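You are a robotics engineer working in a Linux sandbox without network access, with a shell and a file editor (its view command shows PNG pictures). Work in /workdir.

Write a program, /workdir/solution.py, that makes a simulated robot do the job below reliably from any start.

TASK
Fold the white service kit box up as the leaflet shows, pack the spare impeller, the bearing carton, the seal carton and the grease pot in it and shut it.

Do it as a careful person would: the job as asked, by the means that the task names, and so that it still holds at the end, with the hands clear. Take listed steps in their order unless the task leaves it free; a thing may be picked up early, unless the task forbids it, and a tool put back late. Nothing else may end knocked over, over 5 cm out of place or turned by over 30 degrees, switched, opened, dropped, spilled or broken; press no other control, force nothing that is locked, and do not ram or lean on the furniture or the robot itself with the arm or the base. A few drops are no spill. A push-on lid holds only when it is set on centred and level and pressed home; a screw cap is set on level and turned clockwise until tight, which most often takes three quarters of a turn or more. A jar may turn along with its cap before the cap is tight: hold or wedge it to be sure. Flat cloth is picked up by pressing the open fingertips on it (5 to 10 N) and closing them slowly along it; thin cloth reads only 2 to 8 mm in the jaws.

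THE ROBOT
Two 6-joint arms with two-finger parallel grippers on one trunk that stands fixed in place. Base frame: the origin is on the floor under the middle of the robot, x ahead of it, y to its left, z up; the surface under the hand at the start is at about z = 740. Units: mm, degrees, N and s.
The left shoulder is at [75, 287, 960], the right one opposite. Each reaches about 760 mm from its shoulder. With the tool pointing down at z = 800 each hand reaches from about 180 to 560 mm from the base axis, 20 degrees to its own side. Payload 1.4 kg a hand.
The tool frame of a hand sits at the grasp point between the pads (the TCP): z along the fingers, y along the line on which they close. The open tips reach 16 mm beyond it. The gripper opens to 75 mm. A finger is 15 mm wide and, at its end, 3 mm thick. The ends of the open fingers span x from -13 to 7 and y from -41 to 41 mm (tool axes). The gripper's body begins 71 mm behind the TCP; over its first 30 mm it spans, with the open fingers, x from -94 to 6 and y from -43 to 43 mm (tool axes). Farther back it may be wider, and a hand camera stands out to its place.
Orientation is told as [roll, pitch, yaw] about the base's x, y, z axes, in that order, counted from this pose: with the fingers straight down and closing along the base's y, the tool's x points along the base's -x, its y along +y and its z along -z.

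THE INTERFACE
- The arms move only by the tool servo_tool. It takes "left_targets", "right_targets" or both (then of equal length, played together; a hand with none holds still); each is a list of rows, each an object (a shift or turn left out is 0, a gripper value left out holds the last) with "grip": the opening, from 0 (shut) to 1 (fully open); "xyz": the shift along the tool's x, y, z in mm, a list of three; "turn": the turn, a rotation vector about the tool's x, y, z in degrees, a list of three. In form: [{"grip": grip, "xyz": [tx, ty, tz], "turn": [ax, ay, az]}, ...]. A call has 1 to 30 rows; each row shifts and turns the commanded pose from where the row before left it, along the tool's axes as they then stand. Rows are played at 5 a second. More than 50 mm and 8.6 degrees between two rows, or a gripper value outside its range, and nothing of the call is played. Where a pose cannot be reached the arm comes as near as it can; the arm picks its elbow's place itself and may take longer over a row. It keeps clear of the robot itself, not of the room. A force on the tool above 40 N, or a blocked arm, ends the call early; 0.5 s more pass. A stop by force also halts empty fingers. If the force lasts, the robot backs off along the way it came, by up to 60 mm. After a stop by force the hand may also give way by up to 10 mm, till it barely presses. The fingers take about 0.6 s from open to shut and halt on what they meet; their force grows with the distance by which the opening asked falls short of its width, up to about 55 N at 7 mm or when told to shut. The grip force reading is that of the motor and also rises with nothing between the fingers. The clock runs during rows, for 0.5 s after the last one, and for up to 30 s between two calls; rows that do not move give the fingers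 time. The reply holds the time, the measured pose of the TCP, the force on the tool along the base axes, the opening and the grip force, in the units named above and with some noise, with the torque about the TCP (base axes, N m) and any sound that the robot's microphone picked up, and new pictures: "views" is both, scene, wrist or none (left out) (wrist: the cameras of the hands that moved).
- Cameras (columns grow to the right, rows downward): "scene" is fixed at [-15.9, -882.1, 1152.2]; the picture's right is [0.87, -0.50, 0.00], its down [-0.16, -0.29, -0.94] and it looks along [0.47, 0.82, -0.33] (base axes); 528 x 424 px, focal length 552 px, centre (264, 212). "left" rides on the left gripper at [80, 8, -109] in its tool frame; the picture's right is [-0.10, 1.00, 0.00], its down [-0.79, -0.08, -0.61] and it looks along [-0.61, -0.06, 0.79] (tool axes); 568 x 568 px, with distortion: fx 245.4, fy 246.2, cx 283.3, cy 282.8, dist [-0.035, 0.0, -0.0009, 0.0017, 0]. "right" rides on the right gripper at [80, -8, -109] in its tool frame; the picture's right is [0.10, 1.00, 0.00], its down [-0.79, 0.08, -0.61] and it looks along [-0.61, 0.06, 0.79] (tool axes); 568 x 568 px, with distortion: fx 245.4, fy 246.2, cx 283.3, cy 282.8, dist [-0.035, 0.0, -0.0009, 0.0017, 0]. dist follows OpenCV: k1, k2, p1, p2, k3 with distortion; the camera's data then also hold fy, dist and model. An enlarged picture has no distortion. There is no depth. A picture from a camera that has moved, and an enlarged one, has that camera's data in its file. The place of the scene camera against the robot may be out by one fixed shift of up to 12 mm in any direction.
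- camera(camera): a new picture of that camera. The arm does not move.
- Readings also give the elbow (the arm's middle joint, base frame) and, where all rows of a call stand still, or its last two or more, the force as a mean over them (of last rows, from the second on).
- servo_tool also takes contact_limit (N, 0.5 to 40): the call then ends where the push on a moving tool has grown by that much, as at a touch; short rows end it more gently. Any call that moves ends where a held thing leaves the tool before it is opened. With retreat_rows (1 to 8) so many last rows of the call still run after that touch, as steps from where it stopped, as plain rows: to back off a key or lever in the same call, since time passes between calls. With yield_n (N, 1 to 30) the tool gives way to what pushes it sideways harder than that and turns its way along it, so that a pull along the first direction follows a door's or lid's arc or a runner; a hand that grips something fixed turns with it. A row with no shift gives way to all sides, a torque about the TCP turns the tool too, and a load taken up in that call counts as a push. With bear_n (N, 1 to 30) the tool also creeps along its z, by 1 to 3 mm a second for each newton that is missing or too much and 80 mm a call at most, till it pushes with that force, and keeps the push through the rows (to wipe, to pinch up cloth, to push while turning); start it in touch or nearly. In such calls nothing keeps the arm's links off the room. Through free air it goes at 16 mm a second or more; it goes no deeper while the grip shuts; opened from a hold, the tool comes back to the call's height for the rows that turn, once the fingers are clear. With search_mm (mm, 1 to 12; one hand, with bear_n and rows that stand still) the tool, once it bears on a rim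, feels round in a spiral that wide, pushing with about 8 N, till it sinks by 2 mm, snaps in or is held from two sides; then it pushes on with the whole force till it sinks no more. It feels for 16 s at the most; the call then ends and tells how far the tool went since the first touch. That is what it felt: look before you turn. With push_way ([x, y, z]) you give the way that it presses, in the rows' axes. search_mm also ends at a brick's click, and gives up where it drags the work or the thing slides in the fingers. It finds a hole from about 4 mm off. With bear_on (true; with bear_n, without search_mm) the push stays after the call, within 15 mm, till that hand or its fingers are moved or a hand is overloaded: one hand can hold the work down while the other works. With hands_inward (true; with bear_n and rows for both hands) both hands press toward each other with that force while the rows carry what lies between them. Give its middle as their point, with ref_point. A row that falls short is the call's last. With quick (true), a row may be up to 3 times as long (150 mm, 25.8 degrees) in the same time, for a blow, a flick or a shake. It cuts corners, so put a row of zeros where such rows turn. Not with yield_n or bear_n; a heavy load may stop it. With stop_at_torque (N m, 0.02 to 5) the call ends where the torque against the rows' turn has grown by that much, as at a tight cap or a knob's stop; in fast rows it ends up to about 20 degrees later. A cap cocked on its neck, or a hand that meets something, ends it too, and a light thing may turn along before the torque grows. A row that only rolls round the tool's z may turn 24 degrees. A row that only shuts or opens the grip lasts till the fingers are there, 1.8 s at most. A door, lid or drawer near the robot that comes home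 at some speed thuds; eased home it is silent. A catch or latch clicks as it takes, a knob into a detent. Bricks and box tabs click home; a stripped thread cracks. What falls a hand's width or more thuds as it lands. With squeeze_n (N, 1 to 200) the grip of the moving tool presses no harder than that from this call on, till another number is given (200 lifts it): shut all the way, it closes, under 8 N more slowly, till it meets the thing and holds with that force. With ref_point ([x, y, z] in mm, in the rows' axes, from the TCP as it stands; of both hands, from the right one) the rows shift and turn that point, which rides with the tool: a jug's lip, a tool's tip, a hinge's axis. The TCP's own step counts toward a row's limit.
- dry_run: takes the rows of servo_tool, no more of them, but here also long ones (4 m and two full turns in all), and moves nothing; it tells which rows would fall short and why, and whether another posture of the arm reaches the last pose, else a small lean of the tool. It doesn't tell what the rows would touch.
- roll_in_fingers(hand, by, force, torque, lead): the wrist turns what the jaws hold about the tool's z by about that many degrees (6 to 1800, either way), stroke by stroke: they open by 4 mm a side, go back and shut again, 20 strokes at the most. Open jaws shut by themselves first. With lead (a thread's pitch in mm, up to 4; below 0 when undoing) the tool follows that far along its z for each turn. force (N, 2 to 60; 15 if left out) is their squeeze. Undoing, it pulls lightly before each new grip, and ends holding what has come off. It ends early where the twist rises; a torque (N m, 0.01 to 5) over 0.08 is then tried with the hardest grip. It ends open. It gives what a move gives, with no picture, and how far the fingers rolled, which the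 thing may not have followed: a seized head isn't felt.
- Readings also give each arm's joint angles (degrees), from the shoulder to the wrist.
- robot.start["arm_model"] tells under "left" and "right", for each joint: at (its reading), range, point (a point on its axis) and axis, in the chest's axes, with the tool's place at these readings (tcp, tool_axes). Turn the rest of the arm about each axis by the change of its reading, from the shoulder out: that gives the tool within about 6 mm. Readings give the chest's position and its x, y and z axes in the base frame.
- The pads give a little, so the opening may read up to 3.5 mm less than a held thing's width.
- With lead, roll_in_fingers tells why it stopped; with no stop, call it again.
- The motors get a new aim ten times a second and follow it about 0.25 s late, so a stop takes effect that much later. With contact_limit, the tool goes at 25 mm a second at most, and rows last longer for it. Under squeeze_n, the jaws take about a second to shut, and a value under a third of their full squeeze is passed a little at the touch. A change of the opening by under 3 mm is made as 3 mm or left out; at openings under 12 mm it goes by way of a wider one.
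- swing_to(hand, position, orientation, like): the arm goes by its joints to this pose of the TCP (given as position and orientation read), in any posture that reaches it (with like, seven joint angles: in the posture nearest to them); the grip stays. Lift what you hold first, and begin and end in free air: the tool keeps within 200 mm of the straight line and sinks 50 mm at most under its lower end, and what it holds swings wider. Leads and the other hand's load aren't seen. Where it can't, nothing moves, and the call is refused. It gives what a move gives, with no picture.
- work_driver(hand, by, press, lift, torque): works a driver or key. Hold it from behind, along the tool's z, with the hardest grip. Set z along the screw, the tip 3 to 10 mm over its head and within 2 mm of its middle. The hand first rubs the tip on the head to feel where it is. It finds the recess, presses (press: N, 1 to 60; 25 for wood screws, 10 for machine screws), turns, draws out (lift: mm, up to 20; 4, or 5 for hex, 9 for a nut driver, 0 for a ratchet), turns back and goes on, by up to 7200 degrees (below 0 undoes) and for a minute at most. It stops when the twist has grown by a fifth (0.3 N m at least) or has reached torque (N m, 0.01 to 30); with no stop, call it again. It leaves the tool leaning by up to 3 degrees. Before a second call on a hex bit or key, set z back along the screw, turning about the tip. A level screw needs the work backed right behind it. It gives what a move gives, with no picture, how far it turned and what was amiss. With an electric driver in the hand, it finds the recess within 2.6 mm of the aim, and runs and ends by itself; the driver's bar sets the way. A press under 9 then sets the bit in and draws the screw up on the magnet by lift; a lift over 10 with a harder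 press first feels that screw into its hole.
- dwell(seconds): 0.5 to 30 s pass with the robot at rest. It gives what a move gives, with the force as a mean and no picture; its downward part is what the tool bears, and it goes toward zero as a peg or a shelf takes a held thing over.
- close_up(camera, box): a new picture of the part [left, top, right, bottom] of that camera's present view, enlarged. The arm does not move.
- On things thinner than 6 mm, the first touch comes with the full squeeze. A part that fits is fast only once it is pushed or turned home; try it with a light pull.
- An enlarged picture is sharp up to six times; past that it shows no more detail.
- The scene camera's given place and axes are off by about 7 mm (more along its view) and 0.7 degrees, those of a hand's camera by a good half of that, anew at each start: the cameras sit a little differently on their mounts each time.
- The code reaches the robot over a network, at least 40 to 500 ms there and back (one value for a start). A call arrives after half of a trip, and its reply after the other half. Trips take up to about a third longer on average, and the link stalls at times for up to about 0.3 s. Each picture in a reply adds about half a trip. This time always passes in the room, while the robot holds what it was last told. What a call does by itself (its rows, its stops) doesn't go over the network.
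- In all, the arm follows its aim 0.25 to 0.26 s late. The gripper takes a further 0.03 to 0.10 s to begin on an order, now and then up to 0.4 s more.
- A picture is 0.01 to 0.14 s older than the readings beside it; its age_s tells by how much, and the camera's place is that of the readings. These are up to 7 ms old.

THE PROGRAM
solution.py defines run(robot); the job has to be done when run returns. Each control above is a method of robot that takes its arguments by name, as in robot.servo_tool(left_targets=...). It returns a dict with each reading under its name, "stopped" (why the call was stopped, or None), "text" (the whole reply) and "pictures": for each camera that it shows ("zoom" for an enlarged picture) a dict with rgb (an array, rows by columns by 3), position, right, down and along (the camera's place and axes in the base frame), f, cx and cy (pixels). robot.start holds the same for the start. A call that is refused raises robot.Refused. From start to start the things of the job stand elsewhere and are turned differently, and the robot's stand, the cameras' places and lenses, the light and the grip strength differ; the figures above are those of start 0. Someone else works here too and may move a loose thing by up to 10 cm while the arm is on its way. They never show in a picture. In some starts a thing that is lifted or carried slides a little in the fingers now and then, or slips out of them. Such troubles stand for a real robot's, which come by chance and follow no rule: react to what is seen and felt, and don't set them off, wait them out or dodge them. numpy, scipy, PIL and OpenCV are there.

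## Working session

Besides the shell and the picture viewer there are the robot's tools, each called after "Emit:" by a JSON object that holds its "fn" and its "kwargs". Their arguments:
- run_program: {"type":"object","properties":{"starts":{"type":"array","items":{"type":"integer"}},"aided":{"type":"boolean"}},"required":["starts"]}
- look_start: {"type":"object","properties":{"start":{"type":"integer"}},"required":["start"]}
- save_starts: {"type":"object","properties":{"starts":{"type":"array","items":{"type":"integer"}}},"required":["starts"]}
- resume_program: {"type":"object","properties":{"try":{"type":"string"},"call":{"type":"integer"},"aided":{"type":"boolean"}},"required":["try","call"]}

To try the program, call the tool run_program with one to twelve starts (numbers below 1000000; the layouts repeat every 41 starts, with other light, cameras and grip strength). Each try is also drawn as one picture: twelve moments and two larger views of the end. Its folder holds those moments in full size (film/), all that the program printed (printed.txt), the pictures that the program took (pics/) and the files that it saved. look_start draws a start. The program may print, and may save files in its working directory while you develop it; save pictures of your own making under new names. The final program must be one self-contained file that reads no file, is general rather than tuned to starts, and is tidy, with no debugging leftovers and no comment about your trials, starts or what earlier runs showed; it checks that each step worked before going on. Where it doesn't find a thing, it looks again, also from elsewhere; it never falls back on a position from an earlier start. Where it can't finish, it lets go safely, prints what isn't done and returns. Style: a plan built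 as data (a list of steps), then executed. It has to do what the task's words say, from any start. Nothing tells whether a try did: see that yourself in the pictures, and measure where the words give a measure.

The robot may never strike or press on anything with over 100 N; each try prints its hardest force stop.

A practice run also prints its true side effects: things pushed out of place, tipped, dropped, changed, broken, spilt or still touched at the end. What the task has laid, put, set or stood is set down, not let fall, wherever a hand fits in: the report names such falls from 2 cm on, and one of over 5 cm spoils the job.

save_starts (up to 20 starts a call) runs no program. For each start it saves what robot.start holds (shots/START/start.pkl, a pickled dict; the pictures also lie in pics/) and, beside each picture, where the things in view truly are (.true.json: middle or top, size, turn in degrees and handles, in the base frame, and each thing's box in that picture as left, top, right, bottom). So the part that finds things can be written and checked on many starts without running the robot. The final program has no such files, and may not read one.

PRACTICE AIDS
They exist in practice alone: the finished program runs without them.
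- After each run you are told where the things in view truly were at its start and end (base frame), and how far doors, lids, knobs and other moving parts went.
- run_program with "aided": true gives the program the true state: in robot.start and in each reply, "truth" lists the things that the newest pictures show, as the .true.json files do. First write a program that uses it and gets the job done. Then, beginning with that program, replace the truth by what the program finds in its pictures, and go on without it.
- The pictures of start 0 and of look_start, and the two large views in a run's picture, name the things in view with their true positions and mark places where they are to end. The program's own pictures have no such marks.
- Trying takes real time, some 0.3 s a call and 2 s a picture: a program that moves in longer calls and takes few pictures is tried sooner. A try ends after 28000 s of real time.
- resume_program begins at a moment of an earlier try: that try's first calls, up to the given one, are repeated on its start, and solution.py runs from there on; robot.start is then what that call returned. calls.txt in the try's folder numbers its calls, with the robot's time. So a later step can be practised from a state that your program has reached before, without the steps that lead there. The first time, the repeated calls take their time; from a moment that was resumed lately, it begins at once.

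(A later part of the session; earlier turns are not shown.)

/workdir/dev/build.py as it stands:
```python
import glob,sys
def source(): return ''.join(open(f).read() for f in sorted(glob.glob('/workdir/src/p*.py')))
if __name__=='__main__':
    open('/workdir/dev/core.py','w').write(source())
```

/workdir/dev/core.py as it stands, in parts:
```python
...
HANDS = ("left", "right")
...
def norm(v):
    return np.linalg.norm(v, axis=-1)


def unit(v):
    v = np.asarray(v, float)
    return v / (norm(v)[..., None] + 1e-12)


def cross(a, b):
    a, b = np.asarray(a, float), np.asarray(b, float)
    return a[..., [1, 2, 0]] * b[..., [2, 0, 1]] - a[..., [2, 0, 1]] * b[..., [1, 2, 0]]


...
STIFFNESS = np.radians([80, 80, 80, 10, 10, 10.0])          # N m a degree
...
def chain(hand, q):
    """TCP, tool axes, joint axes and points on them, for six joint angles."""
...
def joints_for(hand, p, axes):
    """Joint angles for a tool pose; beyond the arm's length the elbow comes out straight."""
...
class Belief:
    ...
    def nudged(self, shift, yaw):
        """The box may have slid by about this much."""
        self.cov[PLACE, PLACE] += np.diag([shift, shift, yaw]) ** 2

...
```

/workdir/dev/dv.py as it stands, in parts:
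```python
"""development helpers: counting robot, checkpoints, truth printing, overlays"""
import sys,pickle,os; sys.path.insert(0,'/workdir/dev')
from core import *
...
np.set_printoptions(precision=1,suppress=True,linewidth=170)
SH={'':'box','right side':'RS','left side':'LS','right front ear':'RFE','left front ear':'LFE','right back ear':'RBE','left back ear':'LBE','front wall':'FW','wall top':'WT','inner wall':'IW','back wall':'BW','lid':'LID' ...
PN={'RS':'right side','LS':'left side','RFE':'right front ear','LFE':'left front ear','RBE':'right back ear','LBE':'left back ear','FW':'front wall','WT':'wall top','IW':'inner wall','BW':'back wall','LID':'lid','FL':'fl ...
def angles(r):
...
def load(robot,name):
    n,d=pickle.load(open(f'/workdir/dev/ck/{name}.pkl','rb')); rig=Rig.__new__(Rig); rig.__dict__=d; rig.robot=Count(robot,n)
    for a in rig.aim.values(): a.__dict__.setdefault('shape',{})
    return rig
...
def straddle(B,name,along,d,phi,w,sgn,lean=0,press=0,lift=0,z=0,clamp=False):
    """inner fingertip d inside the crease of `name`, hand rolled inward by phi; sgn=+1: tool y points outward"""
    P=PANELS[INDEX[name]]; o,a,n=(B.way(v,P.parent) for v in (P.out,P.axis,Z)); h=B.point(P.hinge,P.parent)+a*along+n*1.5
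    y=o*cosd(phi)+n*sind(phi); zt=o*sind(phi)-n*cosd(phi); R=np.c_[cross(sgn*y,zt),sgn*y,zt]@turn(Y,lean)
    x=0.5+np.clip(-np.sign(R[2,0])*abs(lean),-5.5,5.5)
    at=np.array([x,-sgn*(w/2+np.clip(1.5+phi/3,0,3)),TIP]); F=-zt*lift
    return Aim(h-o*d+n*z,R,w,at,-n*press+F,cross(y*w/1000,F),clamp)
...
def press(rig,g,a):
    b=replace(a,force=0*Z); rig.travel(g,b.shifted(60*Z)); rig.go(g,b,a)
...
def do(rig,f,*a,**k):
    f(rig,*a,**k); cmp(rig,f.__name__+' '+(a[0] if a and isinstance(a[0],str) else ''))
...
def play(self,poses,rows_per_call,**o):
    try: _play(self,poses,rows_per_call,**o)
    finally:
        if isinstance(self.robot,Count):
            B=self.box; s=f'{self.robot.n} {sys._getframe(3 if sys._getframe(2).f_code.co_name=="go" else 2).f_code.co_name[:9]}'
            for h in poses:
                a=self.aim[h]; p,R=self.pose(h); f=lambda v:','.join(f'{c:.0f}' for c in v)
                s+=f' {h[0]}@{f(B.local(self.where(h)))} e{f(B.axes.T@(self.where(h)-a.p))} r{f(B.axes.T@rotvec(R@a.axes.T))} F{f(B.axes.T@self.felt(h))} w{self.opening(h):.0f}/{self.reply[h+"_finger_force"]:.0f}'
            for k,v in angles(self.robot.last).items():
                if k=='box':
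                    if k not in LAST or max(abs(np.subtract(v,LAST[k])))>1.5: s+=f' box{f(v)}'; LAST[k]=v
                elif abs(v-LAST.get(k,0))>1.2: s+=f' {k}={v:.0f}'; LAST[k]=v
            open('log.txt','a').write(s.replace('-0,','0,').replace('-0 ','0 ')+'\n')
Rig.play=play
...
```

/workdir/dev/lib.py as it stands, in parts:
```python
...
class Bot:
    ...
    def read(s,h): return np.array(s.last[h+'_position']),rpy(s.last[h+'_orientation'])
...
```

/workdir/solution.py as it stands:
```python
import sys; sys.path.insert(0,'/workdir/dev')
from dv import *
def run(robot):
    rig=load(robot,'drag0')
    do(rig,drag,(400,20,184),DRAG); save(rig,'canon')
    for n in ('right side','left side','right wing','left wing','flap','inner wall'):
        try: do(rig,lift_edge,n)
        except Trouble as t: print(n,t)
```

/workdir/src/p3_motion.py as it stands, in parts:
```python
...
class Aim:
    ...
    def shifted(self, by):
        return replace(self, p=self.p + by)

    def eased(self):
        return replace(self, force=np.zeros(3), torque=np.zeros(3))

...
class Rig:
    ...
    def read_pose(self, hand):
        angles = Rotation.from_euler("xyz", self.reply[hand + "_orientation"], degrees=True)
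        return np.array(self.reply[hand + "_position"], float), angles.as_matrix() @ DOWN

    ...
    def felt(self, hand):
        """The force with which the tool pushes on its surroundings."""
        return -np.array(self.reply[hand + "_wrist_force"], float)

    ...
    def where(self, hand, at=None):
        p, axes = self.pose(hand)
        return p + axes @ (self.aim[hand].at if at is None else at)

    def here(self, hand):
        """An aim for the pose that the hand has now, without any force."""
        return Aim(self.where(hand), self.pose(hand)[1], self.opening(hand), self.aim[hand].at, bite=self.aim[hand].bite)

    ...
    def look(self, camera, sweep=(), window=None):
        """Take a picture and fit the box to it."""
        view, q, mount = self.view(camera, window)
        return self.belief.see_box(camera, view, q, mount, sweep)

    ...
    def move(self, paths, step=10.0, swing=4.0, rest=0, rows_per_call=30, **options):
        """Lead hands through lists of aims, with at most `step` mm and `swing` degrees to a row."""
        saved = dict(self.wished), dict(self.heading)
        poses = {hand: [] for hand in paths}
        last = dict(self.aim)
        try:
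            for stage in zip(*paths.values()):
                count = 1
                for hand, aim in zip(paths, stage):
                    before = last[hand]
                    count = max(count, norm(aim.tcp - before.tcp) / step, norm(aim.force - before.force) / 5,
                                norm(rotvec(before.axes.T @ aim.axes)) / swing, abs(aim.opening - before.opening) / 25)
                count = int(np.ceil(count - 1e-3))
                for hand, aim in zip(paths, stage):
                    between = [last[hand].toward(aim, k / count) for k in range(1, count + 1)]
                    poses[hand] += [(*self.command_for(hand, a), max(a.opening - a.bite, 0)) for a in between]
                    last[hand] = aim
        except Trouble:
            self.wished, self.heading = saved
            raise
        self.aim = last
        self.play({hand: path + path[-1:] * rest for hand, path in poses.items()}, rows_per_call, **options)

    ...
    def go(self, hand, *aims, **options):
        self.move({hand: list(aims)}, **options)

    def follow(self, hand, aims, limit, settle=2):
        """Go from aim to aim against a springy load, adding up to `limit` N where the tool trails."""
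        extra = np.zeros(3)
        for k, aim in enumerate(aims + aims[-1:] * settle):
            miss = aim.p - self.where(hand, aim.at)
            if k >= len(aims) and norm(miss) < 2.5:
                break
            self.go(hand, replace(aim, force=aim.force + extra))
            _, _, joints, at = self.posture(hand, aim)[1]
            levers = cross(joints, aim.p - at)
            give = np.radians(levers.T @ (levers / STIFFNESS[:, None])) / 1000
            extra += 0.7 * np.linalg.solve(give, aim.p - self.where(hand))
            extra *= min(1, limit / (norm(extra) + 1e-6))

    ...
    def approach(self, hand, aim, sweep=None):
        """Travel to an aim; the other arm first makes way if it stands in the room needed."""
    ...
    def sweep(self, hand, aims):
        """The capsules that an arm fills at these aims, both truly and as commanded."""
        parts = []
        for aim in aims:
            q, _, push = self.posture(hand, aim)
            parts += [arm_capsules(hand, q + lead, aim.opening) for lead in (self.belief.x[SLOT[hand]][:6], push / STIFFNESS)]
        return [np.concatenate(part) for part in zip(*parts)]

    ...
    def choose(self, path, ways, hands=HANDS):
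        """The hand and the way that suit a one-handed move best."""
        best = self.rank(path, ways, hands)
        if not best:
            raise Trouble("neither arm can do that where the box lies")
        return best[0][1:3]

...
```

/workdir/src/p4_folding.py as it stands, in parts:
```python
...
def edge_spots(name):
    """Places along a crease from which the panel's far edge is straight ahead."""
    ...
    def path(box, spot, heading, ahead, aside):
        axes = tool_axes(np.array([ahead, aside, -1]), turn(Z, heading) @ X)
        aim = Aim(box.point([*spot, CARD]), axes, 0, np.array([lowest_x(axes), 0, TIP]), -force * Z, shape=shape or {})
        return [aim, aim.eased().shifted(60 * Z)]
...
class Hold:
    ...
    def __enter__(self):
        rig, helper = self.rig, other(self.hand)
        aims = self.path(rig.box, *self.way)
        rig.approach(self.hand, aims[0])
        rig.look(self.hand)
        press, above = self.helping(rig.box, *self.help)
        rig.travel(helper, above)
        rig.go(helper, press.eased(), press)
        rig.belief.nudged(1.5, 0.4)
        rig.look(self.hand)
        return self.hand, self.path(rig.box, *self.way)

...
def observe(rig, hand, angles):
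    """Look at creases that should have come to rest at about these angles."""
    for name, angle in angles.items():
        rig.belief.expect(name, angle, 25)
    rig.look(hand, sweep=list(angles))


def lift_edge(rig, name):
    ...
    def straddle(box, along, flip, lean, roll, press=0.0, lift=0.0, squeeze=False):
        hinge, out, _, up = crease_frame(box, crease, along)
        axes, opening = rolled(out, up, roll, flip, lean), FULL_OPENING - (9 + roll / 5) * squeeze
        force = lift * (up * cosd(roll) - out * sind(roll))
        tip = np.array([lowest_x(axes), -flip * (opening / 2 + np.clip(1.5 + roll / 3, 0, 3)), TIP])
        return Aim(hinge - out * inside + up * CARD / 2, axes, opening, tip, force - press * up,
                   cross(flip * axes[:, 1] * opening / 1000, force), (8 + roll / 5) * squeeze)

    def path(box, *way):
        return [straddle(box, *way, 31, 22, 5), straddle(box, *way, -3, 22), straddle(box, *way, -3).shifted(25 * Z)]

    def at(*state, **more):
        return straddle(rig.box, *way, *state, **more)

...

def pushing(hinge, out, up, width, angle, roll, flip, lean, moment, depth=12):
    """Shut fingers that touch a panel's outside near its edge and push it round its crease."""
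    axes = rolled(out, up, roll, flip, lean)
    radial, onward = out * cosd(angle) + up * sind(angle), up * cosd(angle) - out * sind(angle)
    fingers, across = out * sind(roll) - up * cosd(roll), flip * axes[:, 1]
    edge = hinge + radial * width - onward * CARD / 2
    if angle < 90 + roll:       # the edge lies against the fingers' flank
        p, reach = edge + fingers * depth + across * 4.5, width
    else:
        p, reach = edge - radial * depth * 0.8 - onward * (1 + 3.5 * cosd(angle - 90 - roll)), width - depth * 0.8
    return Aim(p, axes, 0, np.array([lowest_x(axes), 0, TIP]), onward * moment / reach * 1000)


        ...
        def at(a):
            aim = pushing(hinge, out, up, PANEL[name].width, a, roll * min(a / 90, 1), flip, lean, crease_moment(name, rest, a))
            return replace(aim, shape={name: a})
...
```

```bash
cd /workdir && python3 - <<'EOF'
p='/workdir/dev/dv.py'; s=open(p).read()
s=s.replace("            open('log.txt','a').write(s.replace","            pickle.dump((self.robot.n,{h:(poses[h][-1][:2],self.read_pose(h),self.felt(h),self.reply[h+'_ft_torque'],self.heading[h].copy(),self.aim[h].force) for h in poses},self.reply['stopped']),open('raw.pkl','ab'))\n            open('log.txt','a').write(s.replace")
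open(p,'w').write(s)
p='/workdir/src/p3_motion.py'; s=open(p).read()
s=s.replace('''    def follow(self''','''    def land(self, aims):
        """Set fingertips down lightly at their aims, then press where they have come to rest."""
        light = {hand: [aim.eased().shifted(-4 * unit(aim.force)), replace(aim.eased(), force=2.5 * unit(aim.force))]
                 for hand, aim in aims.items()}
        self.move(light, rest=2)
        off = {hand: self.where(hand) - aim.p for hand, aim in aims.items()}
        self.move({hand: [aim.shifted(off[hand])] for hand, aim in aims.items()})
        return off

    def follow(self''')
s=s.replace("norm(aim.force - before.force) / 5","norm(aim.force - before.force) / 4")
open(p,'w').write(s)
p='/workdir/src/p4_folding.py'; s=open(p).read()
a=s.index("    def at(*state"); b=s.index("def pushing(")
s=s[:a]+'''    def at(*state):
        return straddle(rig.box, *way, *state).shifted(off)

    hand, way = rig.choose(path, product(edge_spots(name), (1, -1), (0,)))
    off = np.zeros(3)
    rig.approach(hand, at(-3).shifted(25 * Z), rig.sweep(hand, path(rig.box, *way)))
    rig.look(hand)
    for roll in (12, 21, 30):
        off = rig.land({hand: straddle(rig.box, *way, -3, 18)})[hand]
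        rig.go(hand, at(-3, 18, 0, True), rest=3, squeeze_n=11)
        rig.go(hand, at(0, 20, 3, True), at(roll, 19, 5, True), swing=4)
        rig.go(hand, at(roll / 4, 15, 0, True), at(roll / 4, 8), at(roll / 4).shifted(6 * Z), rest=1)
    rig.go(hand, at(0).shifted(70 * Z), step=25, squeeze_n=200)
    rig.belief.nudged(5, 1)
    observe(rig, hand, {crease: 22})


'''+s[b:]
s=s.replace("(8 + roll / 5) * squeeze)","(13 + roll / 5) * squeeze)").replace("*way, 31, 22, 5), straddle(box, *way, -3, 22)","*way, 30, 19, 5), straddle(box, *way, -3, 18)")
s=s.replace("        rig.go(helper, press.eased(), press)\n","        rig.land({helper: press})\n")
open(p,'w').write(s)
EOF
python3 dev/build.py; cat > dev/e15.py <<'EOF'
import sys; sys.path.insert(0,'/workdir/dev')
from dv import *
def run(robot):
    rig=load(robot,'canon')
    for n in ('right side','left side','right wing','left wing','flap','inner wall'):
        try: do(rig,lift_edge,n)
        except Trouble as t:
            print(n,t)
            for h in HANDS: rig.go(h,replace(rig.here(h),opening=75,bite=0).shifted(60*Z))
EOF
cp dev/e15.py solution.py
```

```text
(no output)
```

Emit:
{"fn": "resume_program", "kwargs": {"try": "027_start0", "call": 48, "aided": true}}

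```text
start 0: the program ran to its end; ended at 337 s after 123 calls; force stops 0; side effects: none; picture: runs/028_start0/film.png
truly, at the start (base frame, mm): white service kit box middle [428.0, 18.0, 741.0], turned -175.0 degrees; spare impeller middle [639.0, 179.0, 749.0], turned 109.0 degrees; white service kit box inside top [428.0, 16.0, 743.0], turned -175.0 degrees; bearing carton middle [424.0, 270.0, 748.0], turned -92.0 degrees; seal carton middle [508.0, -498.0, 749.0], turned -111.0 degrees; grease pot middle [302.0, -366.0, 749.0], turned -155.0 degrees; white service kit box right lid wing middle [334.0, -213.0, 741.0], turned to 0.0 degrees (shut 90.0, open 0.0); white service kit box lid middle [446.0, -201.0, 741.0], turned to 0.0 degrees (shut 90.0, open 0.0); white service kit box lid flap middle [454.0, -303.0, 741.0], turned to 0.0 degrees (shut 90.0, open 0.0); white service kit box right back ear middle [315.0, -104.0, 741.0], turned to 0.0 degrees (shut 90.0, open 0.0); white service kit box right front ear middle [297.0, 120.0, 741.0], turned to -0.0 degrees (shut 90.0, open 0.0); white service kit box back wall middle [437.0, -94.0, 741.0], turned to -0.0 degrees (shut 90.0, open 0.0); white service kit box right side middle [306.0, 8.0, 741.0], turned to 0.0 degrees (shut 90.0, open 0.0); white service kit box left lid wing middle [557.0, -195.0, 741.0], turned to 0.0 degrees (shut 90.0, open 0.0); white service kit box front wall middle [419.0, 130.0, 741.0], turned to -0.0 degrees (shut 90.0, open 0.0); white service kit box wall top middle [416.0, 158.0, 741.0], turned to -0.0 degrees (shut 90.0, open 0.0)
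truly, at the end (base frame, mm): white service kit box middle [386.0, 27.0, 742.0], turned 177.0 degrees; spare impeller middle [639.0, 179.0, 749.0], turned 109.0 degrees; white service kit box inside top [386.0, 25.0, 743.0], turned 177.0 degrees; bearing carton middle [424.0, 270.0, 748.0], turned -92.0 degrees; seal carton middle [508.0, -498.0, 749.0], turned -111.0 degrees; grease pot middle [302.0, -366.0, 749.0], turned -155.0 degrees; white service kit box lid flap middle [372.0, -292.0, 752.0], turned to 30.9 degrees (shut 90.0, open 0.0); white service kit box inner wall middle [394.0, 196.0, 744.0], turned to -1.2 degrees (shut 90.0, open 0.0); white service kit box wall top middle [393.0, 168.0, 742.0], turned to 5.5 degrees (shut 90.0, open 0.0); white service kit box front wall middle [391.0, 139.0, 742.0], turned to -0.0 degrees (shut 90.0, open 0.0); white service kit box right front ear middle [271.0, 144.0, 750.0], turned to 0.1 degrees (shut 90.0, open 0.0); white service kit box lid middle [377.0, -192.0, 741.0], turned to 0.0 degrees (shut 90.0, open 0.0); white service kit box right lid wing middle [265.0, -191.0, 742.0], turned to 0.3 degrees (shut 90.0, open 0.0); white service kit box left front ear middle [512.0, 134.0, 749.0], turned to 0.2 degrees (shut 90.0, open 0.0); white service kit box left lid wing middle [488.0, -201.0, 745.0], turned to 8.9 degrees (shut 90.0, open 0.0); white service kit box right side middle [266.0, 32.0, 750.0], turned to 18.5 degrees (shut 90.0, open 0.0)
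truly, parts that move: white service kit box right lid wing turns from 90 (shut) to 0 (open) degrees: 0 at the start, -0.5 to 0.3 on the way, 0.3 at the end; white service kit box lid turns from 90 (shut) to 0 (open) degrees: 0 at the start, -0.2 to 0.1 on the way, 0 at the end; white service kit box lid flap turns from 90 (shut) to 0 (open) degrees: 0 at the start, 0 to 63.8 on the way, 30.9 at the end; white service kit box right back ear turns from 90 (shut) to 0 (open) degrees: 0 at the start, 0 to 0.1 on the way, 0.1 at the end; white service kit box right front ear turns from 90 (shut) to 0 (open) degrees: -0 at the start, -0 to 0.2 on the way, 0.1 at the end; white service kit box back wall turns from 90 (shut) to 0 (open) degrees: -0 at the start, -0.1 to 0.2 on the way, 0 at the end; white service kit box right side turns from 90 (shut) to 0 (open) degrees: 0 at the start, 0 to 46.7 on the way, 18.5 at the end; white service kit box left lid wing turns from 90 (shut) to 0 (open) degrees: 0 at the start, 0 to 8.9 on the way, 8.9 at the end
t144 lift_edge right side RS=19/21 d(-1,1,-0.3)@399,19,-180
ODD 86 stopped in row 9 (right hand): the arm was blocked (hand on something outside); the commanded pose is now the measured one []
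left side stopped in row 9 (right hand): the arm was blocked (hand on something outside); the commanded pose is now the measured one
t226 lift_edge right wing LS=18/-0 RW=0/22 d(11,2,1.9)@387,19,178
t262 lift_edge left wing LS=18/-0 LW=9/7 d(-1,1,0.2)@384,21,177
t300 lift_edge flap FL=31/33 LS=18/-0 d(-1,-0,-0.8)@386,27,178
t336 lift_edge inner wall WT=6/4 d(-1,2,0.1)@386,27,177
```

```bash
cd /workdir && dev/lg | cut -d' ' -f1,3- | grep -v "w75/0$" | cut -d' ' -f1,3,5-; cat > dev/raw.py <<'EOF'
import sys,glob,pickle; sys.path.insert(0,'/workdir/dev')
from core import *
np.set_printoptions(precision=2,suppress=True,linewidth=170)
def raw(run):
    f=open(sorted(glob.glob(f'/workdir/runs/{run}*'))[-1]+'/raw.pkl','rb')
    while True:
        try: yield pickle.load(f)
        except EOFError: return
if __name__=='__main__':
    A=[];T=[];H=[]
    for n,d,st in raw(sys.argv[1]):
        for h,(c,r,F,tq,hd,fa) in d.items():
            if st: continue
            q=joints_for(h,*r); L=chain(h,q); lag=joints_for(h,*c)-q
            tau=cross(L[2],L[0]-L[3])@F/1000-L[2]@np.array(tq); A.append(lag); T.append(tau/STIFFNESS); H.append(hd)
    A,T,H=map(np.array,(A,T,H))
    for j in range(6):
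        M=np.c_[A[:,j],H[:,j],np.ones(len(A))]; c=np.linalg.lstsq(M,T[:,j],rcond=None)[0]; print(j,c,(M@c-T[:,j]).std().round(2),abs(A[:,j]).max().round(1))
EOF
python3 dev/raw.py 028
```

```text
 ('right', 1, 0))
53 e-1,0,1 F6,1,-16 w74/0
54 e2,0,0 F-1,1,-20 w63/12 box395,18,741,-179,0
55 e1,0,-1 F-2,-1,-15 w62/8 RS=18
56 e4,2,-1 F0,-1,1 w75/0 RS=4
58 e-1,0,1 F6,1,-18 w74/0
59 e2,0,1 F-1,0,-19 w63/14 box392,18,741,-179,0
60 e0,0,-3 F-1,-2,-14 w49/0 RS=8
61 e4,1,-1 F1,1,1 w74/0
62 e8,2,0 F1,0,-8 w74/0
63 e-1,0,2 F6,2,-16 w74/0
64 e2,0,0 F-1,-1,-21 w62/15
65 e4,1,-2 F-3,-2,-16 w54/3 RS=47
66 e3,0,-2 F-1,-1,1 w75/0 box399,19,741,-180,0 RS=19
 ('right', 1, 0))
74 e-1,1,1 F-4,-3,-21 w74/0
75 e-6,1,-1 F4,0,-16 w63/6
76 e-2,2,-2 F2,0,-13 w50/0
79 e-2,-1,3 F-4,-2,-23 w74/0
80 e-2,0,1 F1,0,-15 w56/2
81 e0,0,0 F4,1,-12 w54/7 box400,19,741,180,0 LS=27
82 e1,0,1 F1,1,1 w75/0 LS=10
84 e-1,-1,2 F-7,-3,-20 w74/0
85 e-4,0,1 F-1,-2,-12 w56/8
86 e0,0,0 F0,-1,-4 w46/9 box394,19,741,179,0 LS=40
87 e-1,0,0 F-2,-2,1 w74/0
88 e4,-1,-6 F0,0,1 w75/0 box389,18,741,179,0 LS=18
 ('right', 1, 0))
93 e2,0,3 F1,0,-9 w74/0
94 e2,1,0 F7,0,-13 w74/0
95 e6,-1,-2 F0,-1,-18 w58/5
96 e2,-1,-5 F0,0,-11 w48/0
99 e1,0,1 F5,1,-19 w74/0
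100 e7,-1,0 F0,2,-21 w59/5
101 e3,-1,-5 F-3,-1,-11 w44/0 box387,18,742,179,0
104 e1,1,1 F5,1,-17 w74/0
105 e6,-1,-1 F1,1,-21 w58/7
106 e3,-1,-6 F-3,-1,-12 w42/0
 ('right', -1, 0))
114 e0,-1,-1 F-2,0,-16 w74/0
115 e-5,-1,-2 F2,-1,-16 w64/8
116 e1,-2,-3 F1,0,-12 w50/0
117 e-1,0,0 F-1,0,1 w74/0
118 e-7,-3,-1 F-2,0,-5 w74/0
119 e0,0,2 F-8,-1,-21 w74/0
120 e-3,-1,1 F1,-1,-16 w56/2
121 e1,-2,-3 F2,1,-12 w43/0 LW=8
124 e0,1,2 F-7,-1,-22 w74/0
125 e-3,0,0 F2,0,-17 w55/0
126 e0,-3,-4 F4,0,-11 w40/0 box384,21,742,178,0
127 e0,0,-4 F0,0,2 w74/0
128 e-9,-4,-2 F-2,-1,0 w74/0
 ('right', -1, 0))
133 e0,1,2 F0,0,-7 w74/0
134 e0,0,-1 F2,3,-13 w74/0
135 e1,5,-2 F1,-1,-13 w65/11 box384,18,742,177,0
136 e0,2,-3 F-1,1,-11 w50/0 FL=5
138 e0,3,0 F0,1,-7 w74/0
139 e0,0,0 F1,5,-22 w74/0
140 e0,4,0 F1,-2,-17 w68/13 box384,15,742,178,0
141 e-1,1,-3 F0,-1,-12 w52/0 FL=14
142 e-1,0,1 F0,1,2 w74/0
143 e0,1,0 F1,1,-9 w74/0
144 e0,0,0 F0,5,-21 w74/0
145 e0,5,0 F-1,-2,-21 w71/7 box383,13,742,178,0
146 e0,3,-2 F-1,-3,-12 w52/1 box384,18,742,178,0 FL=64
147 e0,3,1 F1,0,2 w75/0 box386,27,742,178,0 FL=31
 ('left', 1, 0))
154 e3,4,0 F1,0,-8 w74/0
155 e0,1,-1 F2,-1,-20 w74/0
156 e0,-4,-2 F-3,3,-18 w73/9
157 e0,-3,-1 F-1,1,-15 w70/8 IW=10 WT=11
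158 e4,1,1 F0,0,1 w75/0 IW=1 WT=1
160 e0,0,0 F1,-6,-19 w74/0
161 e0,-5,0 F-1,2,-20 w67/7 box386,30,742,177,0
162 e0,-3,-4 F-2,2,-13 w48/0 box386,27,742,177,0 IW=-1
165 e0,0,1 F0,-4,-22 w74/0
166 e0,-5,0 F0,1,-22 w66/14 box386,30,741,177,0
167 e1,-4,-2 F-1,4,-15 w56/0 box387,27,742,177,0 WT=6
168 e2,-1,0 F0,0,1 w74/0
169 e-4,2,4 F1,-1,1 w74/0
0 [ 0.52 -0.01  0.02] 0.3 1.1
1 [ 0.94 -0.82  0.39] 0.64 7.9
2 [ 0.73 -0.08  0.35] 0.36 6.3
3 [ 1.08 -1.18  0.28] 2.14 10.0
4 [ 0.74 -0.53 -0.5 ] 0.86 7.7
5 [ 0.85 -0.3  -0.06] 0.46 3.9
```

```bash
cd /workdir; ls src dev runs; wc -l src/*.py dev/dv.py
```

```text
dev:
__pycache__
ba.pkl
ba.py
build.py
c1.py
c2.py
c3.py
cal.py
cal2.pkl
cal2.py
cal3.py
cal4.py
cal5.py
cal6.py
ck
col.py
col2.pkl
col2.py
col3.py
core.py
dv.py
e1.py
e10.py
e11.py
e12.py
e13.py
e14.py
e15.py
e2.py
e3.py
e4.py
e5.py
e6.py
e7.py
e8.py
e9.py
ex.py
kin.py
lay.py
lg
lib.py
mont.py
off.py
plot.py
raw.py
s1.py
s2.py
s3.py
t1.py
t2.py
t3.py
t4.py
t5.py
t6.py
t7.py
t8.py

runs:
003_start2
004_start0
005_start0
006_start0
007_start0
008_start0
009_start0
010_start0
011_start0
012_start0
013_start0
014_start0
015_start0
016_start0
016_start11
016_start20
017_start3
018_start9
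019_start0
020_start0
021_start0
022_start0
023_start0
024_start0
025_start0
026_start0
027_start0
028_start0

src:
p1_geometry.py
p2_sight.py
p3_motion.py
p4_folding.py
  304 src/p1_geometry.py
  286 src/p2_sight.py
  364 src/p3_motion.py
  214 src/p4_folding.py
  147 dev/dv.py
 1315 total
```

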